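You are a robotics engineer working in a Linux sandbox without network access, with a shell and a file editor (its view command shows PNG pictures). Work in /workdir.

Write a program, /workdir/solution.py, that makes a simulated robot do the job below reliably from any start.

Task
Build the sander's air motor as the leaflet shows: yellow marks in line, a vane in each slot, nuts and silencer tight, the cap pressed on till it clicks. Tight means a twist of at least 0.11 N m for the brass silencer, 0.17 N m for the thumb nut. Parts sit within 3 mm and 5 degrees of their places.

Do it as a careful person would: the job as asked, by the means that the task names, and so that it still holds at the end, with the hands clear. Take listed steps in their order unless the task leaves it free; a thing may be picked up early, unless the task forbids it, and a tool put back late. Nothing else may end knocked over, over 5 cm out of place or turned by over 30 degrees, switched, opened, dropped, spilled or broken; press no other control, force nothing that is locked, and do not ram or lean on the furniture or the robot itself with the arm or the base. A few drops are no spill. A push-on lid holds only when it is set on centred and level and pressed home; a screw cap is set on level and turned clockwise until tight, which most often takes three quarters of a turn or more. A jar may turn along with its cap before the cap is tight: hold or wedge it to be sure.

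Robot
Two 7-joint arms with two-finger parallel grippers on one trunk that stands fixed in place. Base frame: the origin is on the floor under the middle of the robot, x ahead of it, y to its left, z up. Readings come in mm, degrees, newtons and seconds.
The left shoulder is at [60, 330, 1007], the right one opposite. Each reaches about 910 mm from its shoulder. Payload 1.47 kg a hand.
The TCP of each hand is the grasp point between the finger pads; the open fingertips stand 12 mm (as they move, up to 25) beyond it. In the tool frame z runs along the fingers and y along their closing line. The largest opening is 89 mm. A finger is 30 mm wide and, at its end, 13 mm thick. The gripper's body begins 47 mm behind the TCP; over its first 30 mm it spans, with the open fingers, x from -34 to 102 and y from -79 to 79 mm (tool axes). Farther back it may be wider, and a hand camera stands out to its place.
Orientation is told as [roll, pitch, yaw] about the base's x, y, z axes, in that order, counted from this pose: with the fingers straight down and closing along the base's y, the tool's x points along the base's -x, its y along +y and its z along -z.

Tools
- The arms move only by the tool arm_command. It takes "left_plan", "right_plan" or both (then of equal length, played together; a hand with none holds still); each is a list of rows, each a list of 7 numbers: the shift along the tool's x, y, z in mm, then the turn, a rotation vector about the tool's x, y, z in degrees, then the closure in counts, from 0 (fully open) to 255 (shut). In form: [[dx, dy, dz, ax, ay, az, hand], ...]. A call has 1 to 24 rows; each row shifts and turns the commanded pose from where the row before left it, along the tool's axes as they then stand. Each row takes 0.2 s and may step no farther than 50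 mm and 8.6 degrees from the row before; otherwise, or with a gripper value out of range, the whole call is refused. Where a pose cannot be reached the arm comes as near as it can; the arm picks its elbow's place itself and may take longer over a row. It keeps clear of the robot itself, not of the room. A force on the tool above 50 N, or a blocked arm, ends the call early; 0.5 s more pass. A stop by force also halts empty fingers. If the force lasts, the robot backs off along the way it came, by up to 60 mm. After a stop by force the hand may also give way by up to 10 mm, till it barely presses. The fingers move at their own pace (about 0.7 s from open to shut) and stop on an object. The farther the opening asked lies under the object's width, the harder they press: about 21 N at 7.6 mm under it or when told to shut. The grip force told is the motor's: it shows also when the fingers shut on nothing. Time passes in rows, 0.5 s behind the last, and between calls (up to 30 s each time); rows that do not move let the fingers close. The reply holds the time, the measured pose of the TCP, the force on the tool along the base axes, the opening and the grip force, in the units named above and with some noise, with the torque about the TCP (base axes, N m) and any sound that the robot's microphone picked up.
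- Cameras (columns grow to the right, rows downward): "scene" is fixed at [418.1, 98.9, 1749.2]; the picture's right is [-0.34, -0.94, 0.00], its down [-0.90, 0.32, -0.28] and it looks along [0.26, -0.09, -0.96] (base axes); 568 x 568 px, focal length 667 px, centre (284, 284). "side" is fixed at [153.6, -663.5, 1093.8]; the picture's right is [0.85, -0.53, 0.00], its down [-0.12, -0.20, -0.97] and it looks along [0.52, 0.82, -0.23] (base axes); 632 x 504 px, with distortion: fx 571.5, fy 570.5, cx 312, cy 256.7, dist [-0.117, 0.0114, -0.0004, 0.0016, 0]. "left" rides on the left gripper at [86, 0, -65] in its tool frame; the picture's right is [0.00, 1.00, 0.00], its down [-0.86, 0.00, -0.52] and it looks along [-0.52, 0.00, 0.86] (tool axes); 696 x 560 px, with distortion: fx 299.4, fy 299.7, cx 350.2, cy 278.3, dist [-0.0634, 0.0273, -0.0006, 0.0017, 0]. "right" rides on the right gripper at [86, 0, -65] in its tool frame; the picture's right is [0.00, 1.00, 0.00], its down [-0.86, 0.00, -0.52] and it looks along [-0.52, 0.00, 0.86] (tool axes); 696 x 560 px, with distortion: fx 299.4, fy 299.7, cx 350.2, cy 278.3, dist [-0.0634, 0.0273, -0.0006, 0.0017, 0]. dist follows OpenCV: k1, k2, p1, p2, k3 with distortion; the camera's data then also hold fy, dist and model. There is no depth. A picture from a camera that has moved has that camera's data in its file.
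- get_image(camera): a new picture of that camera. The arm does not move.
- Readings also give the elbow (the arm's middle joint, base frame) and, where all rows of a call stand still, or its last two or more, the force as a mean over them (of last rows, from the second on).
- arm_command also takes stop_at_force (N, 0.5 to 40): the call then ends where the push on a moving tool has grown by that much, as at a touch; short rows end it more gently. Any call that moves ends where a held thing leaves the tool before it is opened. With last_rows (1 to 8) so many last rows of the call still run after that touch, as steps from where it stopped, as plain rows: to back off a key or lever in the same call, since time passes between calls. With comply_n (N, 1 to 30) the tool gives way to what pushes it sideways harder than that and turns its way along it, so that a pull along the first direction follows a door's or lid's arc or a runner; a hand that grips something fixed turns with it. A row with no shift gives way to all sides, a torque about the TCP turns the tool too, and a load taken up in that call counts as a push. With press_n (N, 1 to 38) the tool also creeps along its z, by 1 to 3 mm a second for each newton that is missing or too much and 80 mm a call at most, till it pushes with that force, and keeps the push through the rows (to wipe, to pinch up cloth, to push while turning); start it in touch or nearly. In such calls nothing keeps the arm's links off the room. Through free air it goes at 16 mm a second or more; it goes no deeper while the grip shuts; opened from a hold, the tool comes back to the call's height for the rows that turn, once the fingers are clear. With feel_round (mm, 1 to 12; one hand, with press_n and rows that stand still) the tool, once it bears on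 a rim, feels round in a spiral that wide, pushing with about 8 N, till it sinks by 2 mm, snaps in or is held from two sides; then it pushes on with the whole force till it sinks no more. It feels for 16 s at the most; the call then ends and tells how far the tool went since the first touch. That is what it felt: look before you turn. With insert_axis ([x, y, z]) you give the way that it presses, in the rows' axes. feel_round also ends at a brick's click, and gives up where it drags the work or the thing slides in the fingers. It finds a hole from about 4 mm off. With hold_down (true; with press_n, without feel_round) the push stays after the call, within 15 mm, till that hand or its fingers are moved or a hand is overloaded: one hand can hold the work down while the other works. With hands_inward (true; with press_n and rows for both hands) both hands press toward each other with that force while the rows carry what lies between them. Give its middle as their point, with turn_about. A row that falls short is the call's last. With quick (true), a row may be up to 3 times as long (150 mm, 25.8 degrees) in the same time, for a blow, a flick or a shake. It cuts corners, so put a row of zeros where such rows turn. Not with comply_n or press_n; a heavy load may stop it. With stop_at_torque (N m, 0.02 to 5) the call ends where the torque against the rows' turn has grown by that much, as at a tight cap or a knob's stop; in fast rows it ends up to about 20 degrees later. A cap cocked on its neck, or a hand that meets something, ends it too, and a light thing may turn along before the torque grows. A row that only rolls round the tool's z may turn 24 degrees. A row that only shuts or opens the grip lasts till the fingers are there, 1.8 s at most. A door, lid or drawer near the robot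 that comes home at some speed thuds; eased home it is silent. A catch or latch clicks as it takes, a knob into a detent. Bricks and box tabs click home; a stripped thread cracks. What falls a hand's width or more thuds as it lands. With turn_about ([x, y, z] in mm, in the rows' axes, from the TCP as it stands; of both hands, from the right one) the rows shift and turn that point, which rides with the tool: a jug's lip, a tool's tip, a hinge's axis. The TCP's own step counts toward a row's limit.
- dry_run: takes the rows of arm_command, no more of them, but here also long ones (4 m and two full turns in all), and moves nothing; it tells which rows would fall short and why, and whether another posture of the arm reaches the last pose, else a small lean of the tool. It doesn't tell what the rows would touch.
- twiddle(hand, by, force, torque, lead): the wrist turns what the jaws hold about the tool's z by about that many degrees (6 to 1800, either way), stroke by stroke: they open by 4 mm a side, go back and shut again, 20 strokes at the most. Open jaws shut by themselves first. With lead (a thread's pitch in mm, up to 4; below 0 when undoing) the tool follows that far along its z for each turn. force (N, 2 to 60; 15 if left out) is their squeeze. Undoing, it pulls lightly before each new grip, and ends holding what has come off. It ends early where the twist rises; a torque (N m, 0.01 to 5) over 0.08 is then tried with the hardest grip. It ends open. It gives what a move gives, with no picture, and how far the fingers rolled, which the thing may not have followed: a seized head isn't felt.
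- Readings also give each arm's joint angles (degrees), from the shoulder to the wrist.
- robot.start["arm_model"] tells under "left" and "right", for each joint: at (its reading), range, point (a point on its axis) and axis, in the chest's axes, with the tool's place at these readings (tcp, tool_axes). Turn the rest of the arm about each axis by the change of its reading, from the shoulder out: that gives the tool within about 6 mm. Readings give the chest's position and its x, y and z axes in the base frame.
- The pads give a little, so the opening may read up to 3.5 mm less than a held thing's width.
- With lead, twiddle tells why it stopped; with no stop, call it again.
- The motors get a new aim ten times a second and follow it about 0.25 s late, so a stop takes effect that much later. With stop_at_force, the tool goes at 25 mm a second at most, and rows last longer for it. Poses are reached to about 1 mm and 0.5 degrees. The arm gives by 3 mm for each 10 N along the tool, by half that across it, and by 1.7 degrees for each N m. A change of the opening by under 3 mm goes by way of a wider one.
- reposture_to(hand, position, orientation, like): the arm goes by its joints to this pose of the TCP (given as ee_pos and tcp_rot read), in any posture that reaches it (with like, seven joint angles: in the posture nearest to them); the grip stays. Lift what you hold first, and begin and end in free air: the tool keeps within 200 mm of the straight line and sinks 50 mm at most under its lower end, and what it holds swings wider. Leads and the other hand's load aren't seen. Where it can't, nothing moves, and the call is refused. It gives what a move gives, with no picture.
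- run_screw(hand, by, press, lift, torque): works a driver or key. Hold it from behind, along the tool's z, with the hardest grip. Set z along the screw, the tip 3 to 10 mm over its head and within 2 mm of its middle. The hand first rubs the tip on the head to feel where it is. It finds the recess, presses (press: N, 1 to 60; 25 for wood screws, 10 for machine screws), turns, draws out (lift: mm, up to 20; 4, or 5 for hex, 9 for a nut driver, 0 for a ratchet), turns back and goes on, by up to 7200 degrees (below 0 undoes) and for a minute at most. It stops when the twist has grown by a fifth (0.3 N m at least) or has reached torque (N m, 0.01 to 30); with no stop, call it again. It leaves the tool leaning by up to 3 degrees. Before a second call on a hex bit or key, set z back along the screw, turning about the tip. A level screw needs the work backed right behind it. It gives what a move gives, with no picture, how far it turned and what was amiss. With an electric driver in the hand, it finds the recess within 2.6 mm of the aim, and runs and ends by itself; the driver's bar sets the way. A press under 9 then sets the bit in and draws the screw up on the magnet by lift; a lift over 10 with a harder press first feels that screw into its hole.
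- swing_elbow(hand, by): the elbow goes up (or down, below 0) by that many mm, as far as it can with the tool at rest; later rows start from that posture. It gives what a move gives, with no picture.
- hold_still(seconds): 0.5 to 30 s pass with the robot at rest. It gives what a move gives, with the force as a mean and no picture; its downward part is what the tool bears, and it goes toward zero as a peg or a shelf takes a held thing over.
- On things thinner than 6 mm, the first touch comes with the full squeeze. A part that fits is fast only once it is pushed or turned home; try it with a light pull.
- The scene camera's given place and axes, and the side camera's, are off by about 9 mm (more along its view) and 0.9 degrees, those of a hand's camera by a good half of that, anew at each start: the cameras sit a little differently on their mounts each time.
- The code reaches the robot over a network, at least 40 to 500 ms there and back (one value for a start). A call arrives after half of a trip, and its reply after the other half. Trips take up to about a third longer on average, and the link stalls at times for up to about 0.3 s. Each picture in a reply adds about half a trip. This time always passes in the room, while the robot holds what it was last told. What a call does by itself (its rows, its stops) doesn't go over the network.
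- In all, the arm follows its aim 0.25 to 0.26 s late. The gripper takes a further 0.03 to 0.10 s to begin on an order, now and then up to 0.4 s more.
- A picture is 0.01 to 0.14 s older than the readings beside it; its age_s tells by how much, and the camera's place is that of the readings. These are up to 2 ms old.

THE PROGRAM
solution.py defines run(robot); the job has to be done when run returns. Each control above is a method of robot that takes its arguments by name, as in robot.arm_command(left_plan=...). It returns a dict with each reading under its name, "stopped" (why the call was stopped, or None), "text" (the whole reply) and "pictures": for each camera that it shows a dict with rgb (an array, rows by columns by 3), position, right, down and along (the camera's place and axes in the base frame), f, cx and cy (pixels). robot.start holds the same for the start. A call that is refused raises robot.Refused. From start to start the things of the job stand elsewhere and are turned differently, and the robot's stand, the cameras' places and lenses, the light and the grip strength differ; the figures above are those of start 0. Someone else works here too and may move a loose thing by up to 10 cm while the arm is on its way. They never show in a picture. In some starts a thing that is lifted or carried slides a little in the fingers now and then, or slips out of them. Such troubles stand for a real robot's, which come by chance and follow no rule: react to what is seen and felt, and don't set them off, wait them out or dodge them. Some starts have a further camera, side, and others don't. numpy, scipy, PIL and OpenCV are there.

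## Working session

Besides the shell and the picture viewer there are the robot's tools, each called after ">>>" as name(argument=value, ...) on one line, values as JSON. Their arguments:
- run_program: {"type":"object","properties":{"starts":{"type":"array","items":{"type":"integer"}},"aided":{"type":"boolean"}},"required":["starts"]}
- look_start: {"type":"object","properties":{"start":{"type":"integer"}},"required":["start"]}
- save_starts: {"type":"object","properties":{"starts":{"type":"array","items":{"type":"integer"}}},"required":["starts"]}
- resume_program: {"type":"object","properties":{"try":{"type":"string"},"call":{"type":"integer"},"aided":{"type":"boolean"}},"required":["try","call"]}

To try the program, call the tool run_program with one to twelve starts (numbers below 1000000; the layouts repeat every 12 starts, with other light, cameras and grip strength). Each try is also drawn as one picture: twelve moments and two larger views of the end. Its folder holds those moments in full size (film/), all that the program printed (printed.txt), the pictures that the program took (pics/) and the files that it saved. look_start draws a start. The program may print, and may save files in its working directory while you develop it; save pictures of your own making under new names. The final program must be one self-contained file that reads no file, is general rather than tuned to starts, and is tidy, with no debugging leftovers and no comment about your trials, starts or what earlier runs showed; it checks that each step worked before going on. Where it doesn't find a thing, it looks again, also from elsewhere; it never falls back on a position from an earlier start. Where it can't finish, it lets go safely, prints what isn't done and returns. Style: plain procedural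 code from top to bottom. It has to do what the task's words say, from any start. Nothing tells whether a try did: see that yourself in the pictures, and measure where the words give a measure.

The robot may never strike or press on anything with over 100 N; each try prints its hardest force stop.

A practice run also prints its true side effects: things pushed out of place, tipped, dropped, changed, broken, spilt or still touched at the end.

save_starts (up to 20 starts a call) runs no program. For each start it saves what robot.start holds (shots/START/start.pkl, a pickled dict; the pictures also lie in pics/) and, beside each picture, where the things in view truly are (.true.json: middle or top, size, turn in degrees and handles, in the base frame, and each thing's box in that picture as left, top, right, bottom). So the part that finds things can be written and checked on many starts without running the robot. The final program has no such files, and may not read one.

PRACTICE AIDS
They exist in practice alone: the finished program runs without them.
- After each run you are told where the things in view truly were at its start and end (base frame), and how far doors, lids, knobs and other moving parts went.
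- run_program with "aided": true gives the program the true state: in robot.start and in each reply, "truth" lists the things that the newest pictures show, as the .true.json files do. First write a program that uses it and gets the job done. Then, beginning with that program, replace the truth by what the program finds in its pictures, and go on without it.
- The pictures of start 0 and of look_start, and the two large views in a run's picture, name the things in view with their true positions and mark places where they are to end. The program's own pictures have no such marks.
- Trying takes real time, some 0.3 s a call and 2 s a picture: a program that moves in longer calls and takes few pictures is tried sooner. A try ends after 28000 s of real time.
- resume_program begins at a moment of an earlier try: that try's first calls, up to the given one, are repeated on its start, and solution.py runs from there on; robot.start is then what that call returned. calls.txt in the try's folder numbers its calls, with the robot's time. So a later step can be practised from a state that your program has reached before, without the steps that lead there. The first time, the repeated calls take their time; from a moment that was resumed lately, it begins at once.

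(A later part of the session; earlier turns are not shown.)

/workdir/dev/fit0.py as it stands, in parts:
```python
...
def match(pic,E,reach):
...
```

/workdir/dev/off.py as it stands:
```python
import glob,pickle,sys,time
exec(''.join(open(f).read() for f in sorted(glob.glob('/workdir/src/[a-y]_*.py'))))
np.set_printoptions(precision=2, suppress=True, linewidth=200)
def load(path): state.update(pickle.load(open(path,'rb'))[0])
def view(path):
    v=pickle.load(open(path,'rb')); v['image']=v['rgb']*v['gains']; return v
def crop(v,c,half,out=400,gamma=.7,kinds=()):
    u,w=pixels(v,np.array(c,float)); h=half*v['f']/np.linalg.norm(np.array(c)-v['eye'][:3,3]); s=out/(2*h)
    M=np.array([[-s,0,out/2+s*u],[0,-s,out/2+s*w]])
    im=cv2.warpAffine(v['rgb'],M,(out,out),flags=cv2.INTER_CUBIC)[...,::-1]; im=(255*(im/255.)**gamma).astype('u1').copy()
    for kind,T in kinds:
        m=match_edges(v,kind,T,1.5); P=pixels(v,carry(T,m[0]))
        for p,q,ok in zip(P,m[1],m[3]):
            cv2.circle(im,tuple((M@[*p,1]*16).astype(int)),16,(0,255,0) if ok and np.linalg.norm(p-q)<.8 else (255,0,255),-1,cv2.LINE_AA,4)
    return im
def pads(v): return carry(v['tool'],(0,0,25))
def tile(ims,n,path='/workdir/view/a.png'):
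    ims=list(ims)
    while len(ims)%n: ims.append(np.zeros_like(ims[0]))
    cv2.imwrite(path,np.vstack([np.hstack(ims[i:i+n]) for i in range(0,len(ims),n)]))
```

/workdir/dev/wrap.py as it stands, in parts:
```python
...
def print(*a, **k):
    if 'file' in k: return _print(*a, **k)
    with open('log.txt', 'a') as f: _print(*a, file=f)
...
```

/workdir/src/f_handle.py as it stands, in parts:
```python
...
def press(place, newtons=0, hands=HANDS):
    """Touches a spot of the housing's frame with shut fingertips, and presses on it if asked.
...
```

```bash
cd /workdir && f(){ sed -n "/== $2 /,/== $3 /p" runs/022_start$1/log.txt | grep -v "^  File\|^    \|^Trace\|^$\|survey\|plan\|^cal " | sed 's/  */ /g; s/joints allow[^|]*//' | cut -c1-${4:-150}; }; echo 14; f 14 0 1 | head -8; for n in 5 7 6; do echo $n; f $n 14 15 120; done; for n in 5 6 10; do echo $n; f $n 15 17 200; done; grep -h "calibrated" runs/022_start*/log.txt | sed 's/.*\] \[/[/' | paste - - 
```

```text
14
== 0 getting ready
housing 0.92 [673.25 54.75 740. ] [0. 0. 0.]
 touch right -0.32773080850711267 [ 0.1 -0.6 0.6]
calibrated right [ 2.69 -0.72 7.77 0.1 -0.43 0.19 0.07 0.06 0. 0. 0. -0.03] [679.86 60.2 777.9 ] 0.205
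 touch left 5.559089226621154 [-0.4 0.9 0.2]
calibrated left [-7.31 1.81 -3.55 -0.56 0.49 -0.32 -1.02 0.53 -0. 0. 0. 0.26] [679.24 59.6 783.5 ] 0.395
SAVED 1 call 32 sim 75.2 real 81
== 1 lower bearing
5
== 14 cap
 cap seen 0.88 off 3.1 [ 739.8 -320.52 739.95] [ 0. -0. 0.]
 TRUE 261 cap [ 1.1 -0.1 0.8] tool [ 0.6 1. -0.7] tilt 0 w 44.8
 in hand 0.55 w 44.8 [-2.74 -2.84 -1.35] [ 7.3 -7.4 0.1]
 lower (0, 0) True F [ 0.8 -0.2 0.6] [0.16 0.25 0.95] [ 0. -0. -0.]
 TRUE 264 cap [ 1. -0.1 0.9] tool [ 0.5 0.9 -0.8] tilt 0 w 44.8
 touch left 1.2010635957668683 [-0.1 0.5 0.1]
 pressed 1.0010635957668228 [-6.1 2.7 14.6] snap
SAVED 15 call 271 sim 645.6 real 945
== 15 silencer
7
== 14 cap
 cap seen 0.91 off 4.9 [ 718.62 -244.18 739.84] [ 0. -0. 0.]
 TRUE 267 cap [-1. -0.3 0.6] tool [-0.7 -0.8 -0.7] tilt 0 w 44.7
 in hand 0.67 w 44.7 [-2.1 -3.29 -2.78] [ 9. -5.2 -0.2]
 lower (0, 0) False F [-1.4 0.8 3.1] [-0.05 0.54 1.15] [ 0. -0. -0.3]
 TRUE 270 cap [-1.1 0.1 -0.3] tool [-0.5 -1. 0.2] tilt 0 w 44.7
 touch left 1.1087254622162845 [-0.2 -0.2 0.3]
 pressed 1.30872546221633 [-8.6 5. 14.9] 
 touch left 1.1087254622162845 [-0.5 0.7 0.1]
 pressed 1.0087254622162618 [-13.2 6.3 25.1] 
 touch left 1.30872546221633 [-0.2 0.2 0.3]
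 pressed 1.1087254622162845 [-18.8 9.3 34.6] 
<run_path>.Trouble: the cap did not click
 | time: 626.7 | left 
6
== 14 cap
 cap seen 0.89 off 5.9 [ 719.75 -278.75 739.9 ] [ 0. -0. 0.]
 TRUE 263 cap [-1.8 -0.7 0.2] tool [-1.5 -1.2 -0.4] tilt 0 w 44.8
 in hand 0.87 w 44.8 [-1.29 -0.78 -0.81] [-1. 0.9 -0.3]
 lower (0, 0) True F [-0.5 0.8 -0.8] [0.38 1.02 2.9 ] [0.3 0.1 0. ]
 lower (0, 0) True F [0.2 0.4 0.1] [-0.12 0.93 1.3 ] [ 0.2 0.1 -0. ]
 TRUE 268 cap [-1.6 -0.7 0.9] tool [-1.3 -1. -1.2] tilt 0 w 44.8
 touch left 0.798637741036714 [ 0.1 1. -0.2]
 pressed -0.3013622589633087 [-7.3 5. 15.6] snap
SAVED 15 call 275 sim 623.7 real 915
== 15 silencer
5
== 15 silencer
 silencer seen 0.73 off 0.4 [808.04 163.32 764.95] [ 0. 0. -38.2]
 TRUE 279 silencer [-0.2 1.6 -0.5] tool [-1.6 -0.6 0.1] tilt 0 w 23.2
 in hand 0.82 w 23.2 [-0.83 0.33 0.06] [-0.2 0.5 -0.4]
 lower (0, 0) True F [ 0.1 0.2 -0.4] [ 0.46 -0.15 5.75] [0. 0. 0.2]
 | time: 681.3 | left | the left tool went since the first touch: [0.4, -0.7, -1.5] {'stopped': None, 'the left tool went since the first touch': [0.4, -0.7, -1.5]}
 felt [1.21 0.15 4.05] [-0. 0.1 2.7]
 TRUE 283 silencer [-0.6 2.6 0.8] tool [-2.2 -0.8 -1.4] tilt 0 w 21.7
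SAVED 16 call 285 sim 684.5 real 1004
== 16 tightening the silencer
 stroke stopped in row 4 (right hand): the torque grew by the amount asked; the commanded pose is now the measured one
 twist 0.02 23.5 [-0.5 0.4 -0.3]
 twist 0.05 23.5 [0.5 0.6 0.2]
 twist 0.05 23.1 [ 1. -0.2 0.3]
 twist -0.04 22.7 [3. 1.5 1.1]
 twist 0.08 22.4 [ 1. 0.1 -0.7]
 twist 0.13 22.4 [ 1.9 1.5 -1. ]
 twist 0.15 22.2 [ 5.3 1.4 -0.2]
 twist 0.21 22.2 [ 4.1 2.5 -0.1]
 touch right -0.19761829748676973 [-0.3 0. 0.2]
SAVED 17 call 319 sim 765.6 real 1111
ALL DONE
6
== 15 silencer
 silencer seen 0.77 off 4.3 [814.63 104.96 764.9 ] [ 0. 0. 19.1]
 TRUE 283 silencer [-0.2 -1.5 0.2] tool [-0.7 1.2 -0.5] tilt 0 w 22.3
 in hand 0.65 w 22.3 [-3.13 1.54 0.28] [2.5 4.3 0.1]
 lower (0, 0) True F [ 0.4 -0.4 -0.2] [-0.22 -1.23 5.71] [-0.3 -0.1 -0.2]
 | time: 650.7 | left | the left tool went since the first touch: [0.0, 0.1, -0.7] | stopped in row 3 (left hand): it sank and bears again, or is held from two sides; the commanded pose is now the mea
 felt [-0.25 -1.45 4.92] [-0.5 -0.2 -0.2]
 TRUE 287 silencer [-0.3 -1. 0.4] tool [-0.5 0.8 -0.7] tilt 0 w 22.2
SAVED 16 call 289 sim 653.3 real 954
== 16 tightening the silencer
 stroke stopped in row 3 (right hand): the torque grew by the amount asked; the commanded pose is now the measured one
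 twist 0.32 22.6 [-2.3 -0.1 1.4]
 touch right 0.20229623758200432 [-0.7 -0.7 1.1]
SAVED 17 call 316 sim 724.5 real 1044
ALL DONE
10
== 15 silencer
 silencer seen 0.77 off 3.0 [773.66 204.55 764.75] [ 0. -0. -2.7]
 TRUE 291 silencer [-0.9 -0.3 0.2] tool [ 0. 1. -0.2] tilt 0 w 23.8
 in hand 0.87 w 23.8 [ 0.39 -0.87 0.75] [-0.1 -0.3 0.2]
 lower (0, 0) True F [-0.2 -1. -4.3] [-0.64 -0.9 5.35] [-0.1 -0. -0.1]
 | time: 651.1 | left | the left tool went since the first touch: [-1.1, 0.7, 0.0] | stopped in row 3 (left hand): it sank and bears again, or is held from two sides; the commanded pose is now the mea
 felt [-0.38 -0.73 5.86] [-0.2 -1.6 0. ]
 TRUE 295 silencer [-0.3 -0.7 0.6] tool [ 0.7 0.4 -0.5] tilt 1 w 23.8
SAVED 16 call 297 sim 653.8 real 937
== 16 tightening the silencer
 stroke stopped in row 4 (right hand): the torque grew by the amount asked; the commanded pose is now the measured one
 twist 0.03 23.6 [-0.7 0.1 0.5]
 twist 0.09 23.6 [ 2.3 1.4 -0.3]
 twist 0.01 23.0 [-0.7 -0.3 -0.2]
 twist 0.03 22.8 [ 0.7 0.5 -0.5]
 twist 0.04 22.7 [-0.2 0. 0.2]
 twist 0.14 22.7 [-0.2 -0.2 0.3]
 twist 0.13 22.7 [ 1.1 -0.4 0.5]
 twist 0.13 21.9 [0. 0. 0.1]
 twist 0.16 21.9 [ 0.9 0. -0.1]
 twist 0.3 22.2 [-0.5 0. -0.5]
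 touch right 0.3930968839961224 [-0.7 0. 0.4]
SAVED 17 call 333 sim 738.1 real 1050
ALL DONE
[680.45  59.68 777.71] 0.249	[680.21  60.1  777.8 ] 0.158
[680.64  59.96 777.9 ] 0.269	[679.56  60.   777.8 ] 0.171
[679.86  60.2  777.9 ] 0.205	[679.24  59.6  783.5 ] 0.395
[680.09  59.88 778.01] 0.243	[679.33  60.09 778.  ] 0.18
[679.54  59.93 778.1 ] 0.231	[680.25  59.38 777.8 ] 0.151
[680.65  59.65 777.8 ] 0.208	[680.2  60.5 778. ] 0.214
[680.56  59.64 778.  ] 0.189	[680.05  60.06 777.69] 0.223
[680.13  59.7  778.  ] 0.195	[680.79  60.09 777.9 ] 0.178
```

```bash
cd /workdir && grep -h "heard" runs/022_start{5,6,7,10,11}/trace.txt | sed 's/\[.*F \[/F [/' | cut -c1-200; echo; awk '$1>=266 && $1<=280' runs/022_start7/trace.txt | cut -c1-150; echo;  awk '$1>=262 && $1<=271' runs/022_start5/trace.txt | cut -c1-150; awk '$1>=26 && $1<=32' runs/022_start14/trace.txt | cut -c1-250
```

```text
269 641.5 arm_com l 8 {'stop_at_force': 4} F [-0.1, 0.5, 0.1] T [0.01, 0.0, -0.05] w 0.1 18.0 J7 -74.3 stopped in row 8 (left hand): the force on the tool changed by as much as was asked; the commande
274 622.0 arm_com l 10 {'press_n': 15} F [-7.3, 5.0, 15.6] T [0.15, 0.23, 0.01] w 0.0 14.9 J7 -74.3  heard:snap
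271 594.1 arm_com r 1  F [0.6, 0.9, -0.4] T [0.03, -0.01, 0.02] w 52.8 0.2 J7 -29.0  heard:snap
282 627.1 arm_com l 10 {'press_n': 15} F [-7.3, 3.8, 14.9] T [0.06, 0.21, 0.0] w 0.0 21.8 J7 -73.8  heard:snap

266 589.8 arm_com r 15  [679.3, 61.7, 860.9] [-0.2, 10.0, -119.9] F [-0.7, -1.2, -0.9] T [0.01, 0.02, 0.0] w 44.7 27.1 J7 -29.4 
268 590.8 arm_com r 1  [680.9, 62.0, 858.1] [-0.2, 10.0, -120.4] F [-1.1, -0.6, 0.2] T [0.02, 0.02, 0.01] w 44.7 27.5 J7 -28.9 
269 592.8 arm_com r 7 {'stop_at_force': 5} [681.4, 61.5, 850.1] [-0.2, 10.0, -120.4] F [-1.4, 0.8, 3.1] T [-0.06, 0.03, 0.0] w 44.7 27.3 J7 -29.0 
271 594.1 arm_com r 1  [681.2, 60.9, 846.7] [-0.1, 10.0, -120.4] F [0.6, 0.9, -0.4] T [0.03, -0.01, 0.02] w 52.8 0.2 J7 -29.0  heard:snap
272 595.3 arm_com r 3  [680.7, 60.3, 877.3] [-0.2, 10.0, -120.4] F [0.5, 0.0, -0.9] T [-0.01, -0.01, -0.02] w 52.8 0.1 J7 -28.8 
273 599.8 arm_com r 18  [399.8, -470.4, 999.8] [-0.1, 0.1, -119.9] F [0.7, 0.0, -0.2] T [0.02, 0.0, 0.0] w 52.8 0.1 J7 -76.5 
274 603.5 arm_com l 15  [680.9, 60.7, 870.7] [0.0, -0.2, 75.3] F [-0.1, -0.2, -0.5] T [-0.01, 0.0, 0.03] w 0.1 22.6 J7 -73.8 
275 605.9 arm_com l 8 {'stop_at_force': 4} [680.1, 61.1, 860.0] [0.0, -0.1, 75.3] F [-0.2, -0.2, 0.3] T [-0.02, 0.0, 0.01] w 0.1 22.7 J7 -73.7 stopped
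276 608.5 arm_com l 10 {'press_n': 15} [681.1, 60.4, 860.2] [-0.2, -0.1, 75.3] F [-8.6, 5.0, 14.9] T [0.05, 0.26, -0.04] w 0.1 22.0 J7 -73.7 
277 609.9 arm_com l 4  [677.3, 61.4, 885.6] [0.0, -0.1, 74.8] F [-1.1, 0.1, -0.7] T [0.02, -0.03, -0.01] w 0.1 22.9 J7 -74.4 
278 610.8 arm_com l 1  [677.5, 61.4, 886.1] [-0.1, -0.1, 74.8] F [-0.1, -0.3, 0.1] T [0.02, -0.01, 0.04] w 0.1 22.6 J7 -74.4 
279 611.6 arm_com l 1  [679.8, 59.7, 872.1] [-0.1, -0.1, 74.8] F [0.5, 0.4, -0.1] T [0.04, 0.01, 0.0] w 0.1 22.5 J7 -74.2 
280 614.1 arm_com l 9 {'stop_at_force': 4} [679.8, 59.7, 860.0] [0.0, -0.1, 74.8] F [-0.5, 0.7, 0.1] T [-0.03, -0.02, 0.01] w 0.1 21.7 J7 -74.1 stoppe

262 626.0 arm_com r 1  [680.2, 62.5, 858.2] [-0.2, 10.1, -120.3] F [0.0, -0.3, 0.8] T [-0.02, 0.02, 0.03] w 44.8 21.8 J7 -38.1 
263 628.3 arm_com r 7 {'stop_at_force': 5} [680.5, 61.6, 848.7] [-0.1, 10.0, -120.4] F [0.8, -0.2, 0.6] T [-0.02, -0.04, 0.01] w 44.8 22.2 J7 -38.4 st
265 629.7 arm_com r 1  [680.0, 61.2, 848.6] [-0.2, 10.0, -120.4] F [-0.3, 0.0, 0.1] T [-0.01, -0.01, 0.02] w 53.0 0.0 J7 -38.4 
266 631.0 arm_com r 3  [679.1, 61.0, 877.5] [-0.1, 10.0, -120.4] F [-0.1, -0.1, -0.5] T [0.05, 0.02, 0.02] w 53.0 0.1 J7 -37.5 
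267 635.4 arm_com r 18  [400.7, -469.7, 999.3] [0.0, 0.2, -119.9] F [0.6, 0.1, -0.5] T [0.02, 0.02, 0.01] w 53.0 0.1 J7 -64.9 
268 639.2 arm_com l 15  [678.9, 58.4, 869.9] [-0.3, 0.2, 75.0] F [0.2, -0.1, 0.4] T [0.02, 0.0, 0.01] w 0.1 18.4 J7 -74.3 
269 641.5 arm_com l 8 {'stop_at_force': 4} [679.6, 58.2, 860.2] [-0.2, 0.2, 75.0] F [-0.1, 0.5, 0.1] T [0.01, 0.0, -0.05] w 0.1 18.0 J7 -74.3 stopped 
270 644.1 arm_com l 10 {'press_n': 15} [679.6, 58.0, 860.0] [-0.3, 0.0, 75.0] F [-6.1, 2.7, 14.6] T [0.13, 0.21, 0.0] w 0.1 16.2 J7 -74.1 
271 645.6 arm_com l 4  [679.6, 59.8, 887.2] [0.0, -0.1, 75.0] F [-0.7, -1.0, -0.5] T [-0.02, 0.0, 0.0] w 0.1 18.4 J7 -74.7 
26 64.2 arm_com l 11  [691.1, 30.9, 888.1] [-5.1, -10.6, -0.8] F [0.3, -1.0, 0.0] T [-0.01, -0.03, 0.02] w 88.8 0.1 J7 -139.3 
28 67.0 arm_com l 7  [679.8, -10.4, 814.7] [0.0, -0.1, -1.1] F [-1.0, 0.5, 0.9] T [0.03, 0.0, 0.0] w 0.0 22.7 J7 -141.1 
29 69.0 arm_com l 9 {'stop_at_force': 4} [679.1, -9.7, 808.0] [-0.1, -0.1, -1.2] F [-0.4, 0.9, 0.2] T [-0.01, -0.02, 0.01] w 0.0 22.6 J7 -140.9 stopped in row 6 (left hand): the force on the tool changed by as much as was asked; the commanded pose no
30 70.3 arm_com l 3  [678.2, -11.2, 837.8] [-0.1, -0.1, -1.2] F [0.7, -0.3, 0.2] T [0.01, -0.01, 0.01] w 0.0 23.1 J7 -141.5 
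31 75.2 arm_com l 20  [400.9, 470.8, 1000.2] [0.1, 0.2, 119.9] F [0.3, 0.0, 0.9] T [0.03, 0.01, 0.0] w 0.0 23.0 J7 -88.5 
```

```bash
cd /workdir && ls runs/022_start7/v02[5-9]*.pkl runs/022_start5/v02[5-9]*.pkl runs/022_start6/v02[5-9]*.pkl | sed 's/.*start//' | paste -sd' '; cat > /tmp/t.py <<'E'
exec(open('/workdir/dev/off.py').read())
vs=[view('/workdir/runs/022_start'+f+'.pkl') for f in ('7/v0267','7/v0270','7/v0288','5/v0264','6/v0268','5/v0279')]
tile([crop(v,(680,60,830),45,330) for v in vs],3)
E
python3 /tmp/t.py
```

```text
5/v0255.pkl 5/v0261.pkl 5/v0264.pkl 5/v0273.pkl 5/v0279.pkl 5/v0283.pkl 6/v0256.pkl 6/v0263.pkl 6/v0268.pkl 6/v0277.pkl 6/v0283.pkl 6/v0287.pkl 7/v0261.pkl 7/v0267.pkl 7/v0270.pkl 7/v0288.pkl 7/v0289.pkl 7/v0290.pkl
```

View /workdir/view/a.png

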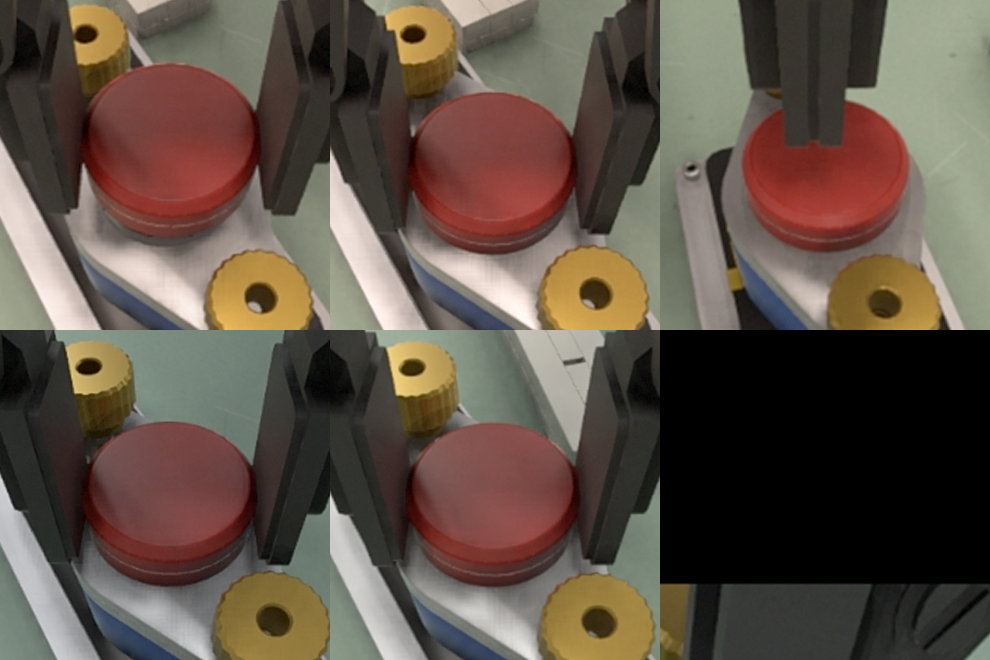

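```bash
cd /workdir
python3 - <<'E'
import re,collections,numpy as np
for n in (5,6,7,10,11):
    o=[]
    for l in open(f'/workdir/runs/022_start{n}/log.txt'):
        m=re.match(r'\s+TRUE (\d+) (.*?) \[(.*?)\] tool \[(.*?)\] tilt (\S+) w (\S+)',l)
        if m: o.append(m[2][:3]+' '+','.join(m[4].split())+('t'+m[5] if m[5]!='0' else ''))
        if l.startswith('  lower') and 'True' in l: o.append('T'+l.split('] [')[1].split()[-1])
    print(n,' | '.join(o))
E
```

```text
5 bea -1.7,-0.7,0.2 | bea -1.7,-0.2,0.1 | rot -1.3,-0.6,0.1 | rot -1.4,-0.2,-0.6 | cyl -1.6,0.4,0.4 | cyl -1.8,0.1,0.3 | van 1.1,0.5,0.8t1 | van 1.,0.1,0.t1 | van 1.,1.3,0.3t1 | van 1.,-0.2,-0.t1 | van 1.1,0.3,-0.9t1 | van 1.7,0.3,-0.5 | van 1.4,0.6,0.4t1 | van 1.6,0.2,0.1t1 | van 0.3,0.9,0.2t1 | van 1.3,0.4,-0.1 | pla -1.5,-0.3,0.1 | pla -1.9,0.1,-0.3 | bea -1.8,-0.7,0.9 | bea -1.8,-0.3,0.1 | nut 0.5,0.6,0.9 | T6.15 | nut -0.4,0.2,-3.1 | nut 0.8,1.,0.3t1 | T5.95 | nut 0.5,0.3,0.4 | cap 0.6,1.,-0.7 | T0.95 | cap 0.5,0.9,-0.8 | sil -1.6,-0.6,0.1 | T5.75 | sil -2.2,-0.8,-1.4
6 bea 0.2,-0.1,-0.4 | bea 0.3,0.1,0.1 | rot -0.1,0.1,0.2 | rot 0.4,0.8,0. | cyl 0.6,0.2,-0.1 | cyl 1.,0.5,-0.4 | van -1.4,-0.2,-0.1t1 | van -1.7,-0.3,-0.5t1 | van -2.6,-0.8,-0.7 | van -3.1,-0.4,-1.t1 | van -1.7,-0.7,0.4 | van -2.6,-0.6,-0. | van -1.5,-0.9,-0.7t1 | van -1.9,-0.4,-0.6 | van -1.2,-0.3,0.t1 | van -1.6,0.2,-0.7t1 | pla -0.2,-0.2,-0.1 | pla -1.,0.5,0.3t2 | bea 0.7,0.2,-0.5 | bea -0.3,0.1,-0.6 | nut -1.7,-0.6,-0.2 | T6.3 | nut -1.3,-0.8,-0.3 | nut -2.3,-1.,-1.4t2 | T6.65 | nut -2.3,-0.9,-0.8 | cap -1.5,-1.2,-0.4 | T2.9 | T1.3 | cap -1.3,-1.,-1.2 | sil -0.7,1.2,-0.5 | T5.71 | sil -0.5,0.8,-0.7
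7 bea -0.8,-0.1,0.3 | bea -0.7,-0.3,0.2t1 | rot -0.1,0.5,0.6 | rot 0.4,1.2,-0.1 | cyl 0.3,0.4,-0.4 | cyl -0.1,0.9,0. | van -0.5,-1.1,-0.4 | van -1.1,-0.2,0.2 | van -0.9,-0.2,0.3t1 | van -0.5,-0.1,-0.2 | van -0.4,-1.,-0.2 | van -0.8,-0.7,-0.1 | van -1.2,-1.,-0.4 | van -1.2,0.1,0.1 | van -0.9,-0.3,-0. | van -1.4,-0.4,0.t1 | pla -0.6,0.3,-0. | T-0.46 | pla -1.1,0.3,-0.4 | bea 0.7,0.8,-0.7 | bea 0.7,-0.1,-0.4 | nut -1.5,-1.3,-1.1 | T5.96 | nut -1.6,-0.8,-1.9 | nut -1.2,-0.9,-0.7 | T5.93 | nut -0.6,-1.,-0.3 | cap -0.7,-0.8,-0.7 | cap -0.5,-1.,0.2
10 bea 0.8,0.4,0.2 | bea 1.1,0.3,-0.4 | rot 0.1,1.,-0.7 | rot 0.4,0.9,-0.5 | cyl 0.8,1.,-0. | cyl 1.2,1.,-0.1 | van -1.,-0.7,-1. | van -1.1,-0.4,-0.6t1 | van -1.6,-0.5,-0.9t1 | van -2.3,-0.6,-0.4 | van -1.4,-0.7,-0.8t1 | van -1.5,-0.8,-0.8t1 | van 0.2,-0.6,-0.2t1 | T16.02 | T16.02 | T16.52 | T16.52 | T16.92 | van -0.7,-0.3,-0.2t1 | van -0.6,-0.6,-0.9 | van -0.3,-0.2,-0.8 | pla 0.,-0.3,-0.3 | pla -0.3,0.4,-0.6 | bea 0.8,-0.,-0.1 | bea 0.6,0.4,0. | nut -1.,-0.5,-0.4 | T6.05 | nut -1.2,-0.7,-0.8 | nut -0.6,-0.6,-0.5 | T6.54 | nut -0.9,-0.9,-0.5 | cap -0.9,-0.3,-0.6 | T1.34 | cap -1.,-0.8,-1.5 | sil 0.,1.,-0.2 | T5.35 | sil 0.7,0.4,-0.5t1
11 bea 0.2,-0.2,-0.4 | bea 0.4,-0.7,-0.5 | rot -0.3,-1.,0.1 | rot -0.3,-0.6,0.1 | cyl 1.9,0.2,0.2 | cyl 1.3,-0.8,-0.2 | van -1.4,-0.3,-1.1 | van -1.7,0.6,-0.5t1 | van -1.8,0.1,-0.9 | van -1.3,0.6,-0.6 | van -1.9,-0.1,-0.2t1 | van -1.1,1.,-0.6 | van -1.5,-0.5,-0.8t1 | van -1.1,0.3,0.2 | van -1.2,0.2,-0.2 | van -1.2,0.7,-0.3 | pla -1.,0.5,-0.7 | T0.85 | pla -0.6,0.4,-0.8t1 | bea 0.7,-0.2,0.1t1 | bea 0.6,-0.9,-0.5t1 | nut -48.1,48.3,16.6t162 | nut -1.8,0.4,0.1 | T6.25 | nut -1.6,-0.2,-0.2 | nut -0.9,-0.3,0.8t178 | nut -1.,0.4,1.1t179
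```

```bash
cd /workdir; ls; wc -l src/*.py dev/*
```

```text
__pycache__
dev
pics
runs
shots
solution.py
src
src_v1
start0
view
   83 src/a_head.py
  161 src/b_spot.py
  228 src/c_fit.py
  253 src/d_move.py
  184 src/e_grasp.py
  215 src/f_handle.py
  165 src/g_steps.py
   40 dev/Hleft.pkl
   40 dev/Hright.pkl
    2 dev/build.sh
    7 dev/e1.py
   63 dev/e2.py
   39 dev/e3.py
   36 dev/e4.py
   93 dev/fit0.py
    0 dev/fix0.pkl
    0 dev/fix1.pkl
   20 dev/full.py
   51 dev/lib0.py
    3 dev/mk.sh
   11 dev/mont.py
   20 dev/off.py
   16 dev/ortho.py
   25 dev/p1.py
    4 dev/t1.py
   31 dev/t2.py
   32 dev/t3.py
   48 dev/t4.py
   20 dev/t5.py
   20 dev/t6.py
   10 dev/tr.py
   18 dev/vis.py
   42 dev/wrap.py
 1980 total
```

```bash
cd /workdir; cat src/a_head.py src/b_spot.py
```

```text
"""Builds the sander's air motor: bearing, rotor, cylinder, five vanes, end plate,
bearing, two thumb nuts, dust cap and silencer, in the leaflet's order.

Lengths are in mm, angles in degrees, forces in N. A pose is a 4 x 4 matrix. A part's
own frame has its origin in the middle of its foot and z up.
"""
import cv2
import numpy as np
from scipy.spatial.transform import Rotation

HANDS = ("left", "right")
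OTHER = {"left": "right", "right": "left"}
SIDE = {"left": 1, "right": -1}

# The housing's frame lies in its top face, on the motor's axis; the yellow mark is at -x.
BENCH_Z = 740.0
HOUSING_HEIGHT = 38.0
STUD_Y = (45.0, -45.0)
STUD_TOP = 51.0
PORT_Y = -93.8
ROTOR_Z, PLATE_Z, NUT_Z, CAP_Z, SILENCER_Z = -21.8, 32.0, 42.0, 42.0, -7.0  # the feet of seated parts
NUT_PITCH, SILENCER_PITCH = 1.0, 1.34
VANE_PITCH = 38.3
SEEN = 0.42  # the share of a part's edges that must show where it is believed to be

# What the program knows about the robot and the room; filled in as it goes.
state = {}


class Trouble(Exception):
    """A step could not be done."""


# ---------------------------------------------------------------- poses

def pose(place=(0, 0, 0), turn=(0, 0, 0)):
    """The pose with this origin and this rotation vector."""
    result = np.eye(4)
    result[:3, :3] = Rotation.from_rotvec(turn, degrees=True).as_matrix()
    result[:3, 3] = place
    return result


def upright(place, yaw=0.0):
    return pose(place, (0, 0, yaw))


def raised(frame, height):
    return pose((0, 0, height)) @ frame


def inverse(frame):
    return np.linalg.inv(frame)


def carry(frame, points):
    """Points of a frame, told in the frame that it stands in."""
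    return np.asarray(points, float) @ frame[:3, :3].T + frame[:3, 3]


def turn_of(frame):
    return Rotation.from_matrix(frame[:3, :3]).as_rotvec(degrees=True)


def yaw_of(frame):
    return np.degrees(np.arctan2(frame[1, 0] - frame[0, 1], frame[0, 0] + frame[1, 1]))


def tilt_of(frame):
    return np.degrees(np.arccos(np.clip(frame[2, 2], -1, 1)))


def gap(a, b):
    """The distance between two poses, seen from above."""
    return np.linalg.norm(a[:2, 3] - b[:2, 3])


def wrap(angle, period=360.0):
    return (angle + period / 2) % period - period / 2


FINGERS_DOWN = pose(turn=(0, 180, 0))


# ---------------------------------------------------------------- pictures

def camera_pose(picture):
    result = np.eye(4)
    result[:3] = np.transpose([picture[key] for key in ("right", "down", "along", "position")])
    result[:3, :3] = Rotation.from_matrix(result[:3, :3]).as_matrix()
    return result


def pixels(view, points):
    """Where points of the base frame lie in a view."""
    local = (points - view["eye"][:3, 3]) @ view["eye"][:3, :3]
    depth = np.maximum(local[..., 2], 1.0)
    x, y = np.clip(local[..., 0] / depth, -2, 2), np.clip(local[..., 1] / depth, -2, 2)
    k1, k2, p1, p2, k3 = view.get("dist", np.zeros(5))
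    r = x * x + y * y
    scale = 1 + r * (k1 + r * (k2 + r * k3))
    u = x * scale + 2 * p1 * x * y + p2 * (r + 2 * x * x)
    v = y * scale + 2 * p2 * x * y + p1 * (r + 2 * y * y)
    return np.stack([view["f"] * u + view["cx"], view.get("fy", view["f"]) * v + view["cy"]], -1)


def colours(view, places, method=cv2.INTER_LINEAR):
    """A view's colours at a two-dimensional array of pixel places."""
    return cv2.remap(view["image"], places.astype(np.float32), None, method)


def from_above(view, xs, ys, z):
    """The level plane at height z as a view shows it; rows run along x, columns along y."""
    x, y = np.meshgrid(xs, ys, indexing="ij")
    return colours(view, pixels(view, np.stack([x, y, np.full_like(x, z)], -1)))


def white_balance(view):
    """Channel gains that give the bench mat, which fills most of a view, its true green."""
    found = from_above(view, np.arange(500, 850, 5.0), np.arange(-350, 350, 5.0), BENCH_Z).reshape(-1, 3)
    found = found[found.sum(1) > 120]
    return (np.array([102, 120, 106.5]) / np.median(found, 0)).astype(np.float32)


def ramp(value, zero, one):
    return np.clip((value - zero) / (one - zero), 0, 1)


def materials(image):
    """How much each pixel looks like each material, from 0 to 1."""
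    level = np.log(np.maximum(image, 0) + 6)
    red, blue = level[..., 0] - level[..., 1], level[..., 2] - level[..., 1]
    light = level.mean(-1) - np.log(115.0)
    seen = ramp(light, -2.4, -1.8)
    grey = ramp(np.hypot(red, blue + 0.01), 0.14, 0.07)
    return {
        "mat": ramp(np.hypot(red + 0.16, blue + 0.11), 0.14, 0.07) * ramp(light, -1.2, -0.8),
        "grey": grey * ramp(light, -0.9, -0.5),
        "white": grey * ramp(light, -0.2, 0.1),
        "dark": ramp(light, -0.15, -0.5) * ramp(np.hypot(red, blue), 0.5, 0.3) * ramp(light, -2.9, -2.7),
        "red": ramp(red, 0.5, 0.75) * ramp(blue, -0.45, -0.3) * seen,
        "reddish": ramp(red, 0.02, 0.2) * ramp(red + 0.8 * blue, -0.02, 0.1) * seen,
        "brown": ramp(red, 0.08, 0.25) * ramp(blue, 0.02, -0.08) * seen,
        "brass": ramp(blue, -0.25, -0.45) * ramp(red, 0.7, 0.5) * ramp(red, -0.05, 0.05) * seen,
        "blue": ramp(blue, 0.2, 0.4) * seen,
    }


# ---------------------------------------------------------------- finding things by colour

def circle(radius, centre=(0, 0), count=24):
    angle = np.arange(count) * 2 * np.pi / count
    return np.stack([np.cos(angle), np.sin(angle)], 1) * radius + centre


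def disc(radius, centre=(0, 0)):
    return np.vstack([circle(radius, centre, 12), circle(radius / 2, centre, 6)])


def box(half_x, half_y, centre=(0, 0), count=10):
    s = np.linspace(-1, 1, count)
    one = np.ones(count)
    sides = [(s, one), (s, -one), (one, s), (-one, s)]
    return np.vstack([np.stack(side, 1) for side in sides]) * (half_x, half_y) + centre


def flange(grow=0.0):
    """Points and outward normals round the outline of the cylinder and the end plate."""
    slope = np.degrees(np.arcsin((29.35 - 9.85) / 45))
    points, normals = [], []
    for angle, share in [(7, 0), (19, 0), (45, 1), (75, 1)] + [(slope, s) for s in np.arange(0.08, 1, 0.14)]:
        normal = np.array([np.cos(np.radians(angle)), np.sin(np.radians(angle))])
        point = normal * (29.35 - 19.5 * share + grow) + (0, 45 * share)
        for mirror in ((1, 1), (-1, 1), (1, -1), (-1, -1)):
            points.append(point * mirror)
            normals.append(normal * mirror)
    return np.array(points), np.array(normals)


def pattern(kind):
    """A thing seen from above: its height, its period in yaw and its patches of material."""
    if kind == "bearing":
        return 10, 0, [("reddish", circle(11)), ("mat", circle(22)), ("not red", disc(4))]
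    if kind == "cap":
        return 13, 0, [("red", disc(19)), ("mat", circle(29))]
    if kind == "nut":
        return 15, 0, [("brass", disc(9)[:12]), ("mat", circle(19))]
    if kind == "cylinder":
        return 32, 360, [("blue", flange(-3)[0]), ("not blue", flange(7)[0]),
                         ("marked", disc(2, (-25.5, 0)))]
    if kind == "plate":
        return 10, 180, [("grey", flange(-3)[0]), ("mat", flange(6)[0])]
    if kind == "housing":
        return HOUSING_HEIGHT, 360, [("dark", box(29, 81, (0, -26))), ("not dark", box(42, 96, (0, -26))),
                                     ("marked", disc(2, (-32, 0)))]
    if kind == "vane block":
        return 20, 180, [("white", box(19, 95, count=20)), ("mat", box(31, 107, count=20))]
    return 32, 360, [("grey", box(27, 55)), ("not white", box(40, 68)), ("brass", disc(7, (0, -34)))]


def spot(view, kind, near=None, within=600.0, count=1):
    """The best matches for a thing in a view, as (score, pose), the best one first."""
    height, period, patches = pattern(kind)
    step, rim = 1.5, 90
    low, high = np.array([440.0, -480.0]), np.array([1000.0, 480.0])
    if near is not None:
        low, high = near[:2, 3] - within, near[:2, 3] + within
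    xs, ys = (np.arange(a - rim * step, b + rim * step, step) for a, b in zip(low, high))
    maps = materials(from_above(view, xs, ys, state["bench"] + height))
    maps["marked"] = 0.3 + 0.7 * maps["brass"]
    layers = [1 - maps[name[4:]] if name.startswith("not ") else maps[name] for name, _ in patches]
    layers = [cv2.GaussianBlur(layer, (0, 0), 0.7).ravel() for layer in layers]

    def best_of(rows, columns, yaws):
        scores = np.ones((len(rows), len(yaws)))
        for index, yaw in enumerate(yaws):
            live = np.arange(len(rows))
            for layer, (_, points) in zip(layers, patches):
                cells = np.rint(points @ upright((0, 0, 0), yaw)[:2, :2].T / step).astype(int)
                places = (rows * len(ys) + columns)[live, None] + cells @ (len(ys), 1)
                scores[live, index] *= layer[places].mean(1)
                live = live[scores[live, index] > 0.25]
        return scores.max(1), yaws[scores.argmax(1)]

    stride = 3 if period else 1
    rows, columns = (a.ravel() for a in np.mgrid[rim:len(xs) - rim:stride, rim:len(ys) - rim:stride])
    promise = cv2.blur(layers[0].reshape(len(xs), -1), (25, 25))[rows, columns] + 1e-6
    keep = promise >= min(0.05, promise.max())
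    rows, columns = rows[keep], columns[keep]
    scores, yaws = best_of(rows, columns, np.arange(0, max(period, 1), 7.5))
    scores[scores <= 0.25] = 0
    found = []
    for _ in range(count):
        at = scores.argmax()
        near_rows, near_columns = (a.ravel() for a in np.mgrid[-4:5, -4:5])
        near_rows = np.clip(near_rows + rows[at], rim, len(xs) - rim - 1)
        near_columns = np.clip(near_columns + columns[at], rim, len(ys) - rim - 1)
        fine, fine_yaws = best_of(near_rows, near_columns, yaws[at] + np.arange(-9, 10, 1.5) * (period > 0))
        top = fine >= 0.97 * fine.max()
        place = (xs[near_rows[top]].mean(), ys[near_columns[top]].mean(), state["bench"])
        found.append((fine.max() * (scores[at] > 0), upright(place, wrap(fine_yaws[top].mean(), period or 1))))
        scores[np.hypot(rows - rows[at], columns - columns[at]) * step < 24] = 0
    return sorted(found, key=lambda match: -match[0])
```

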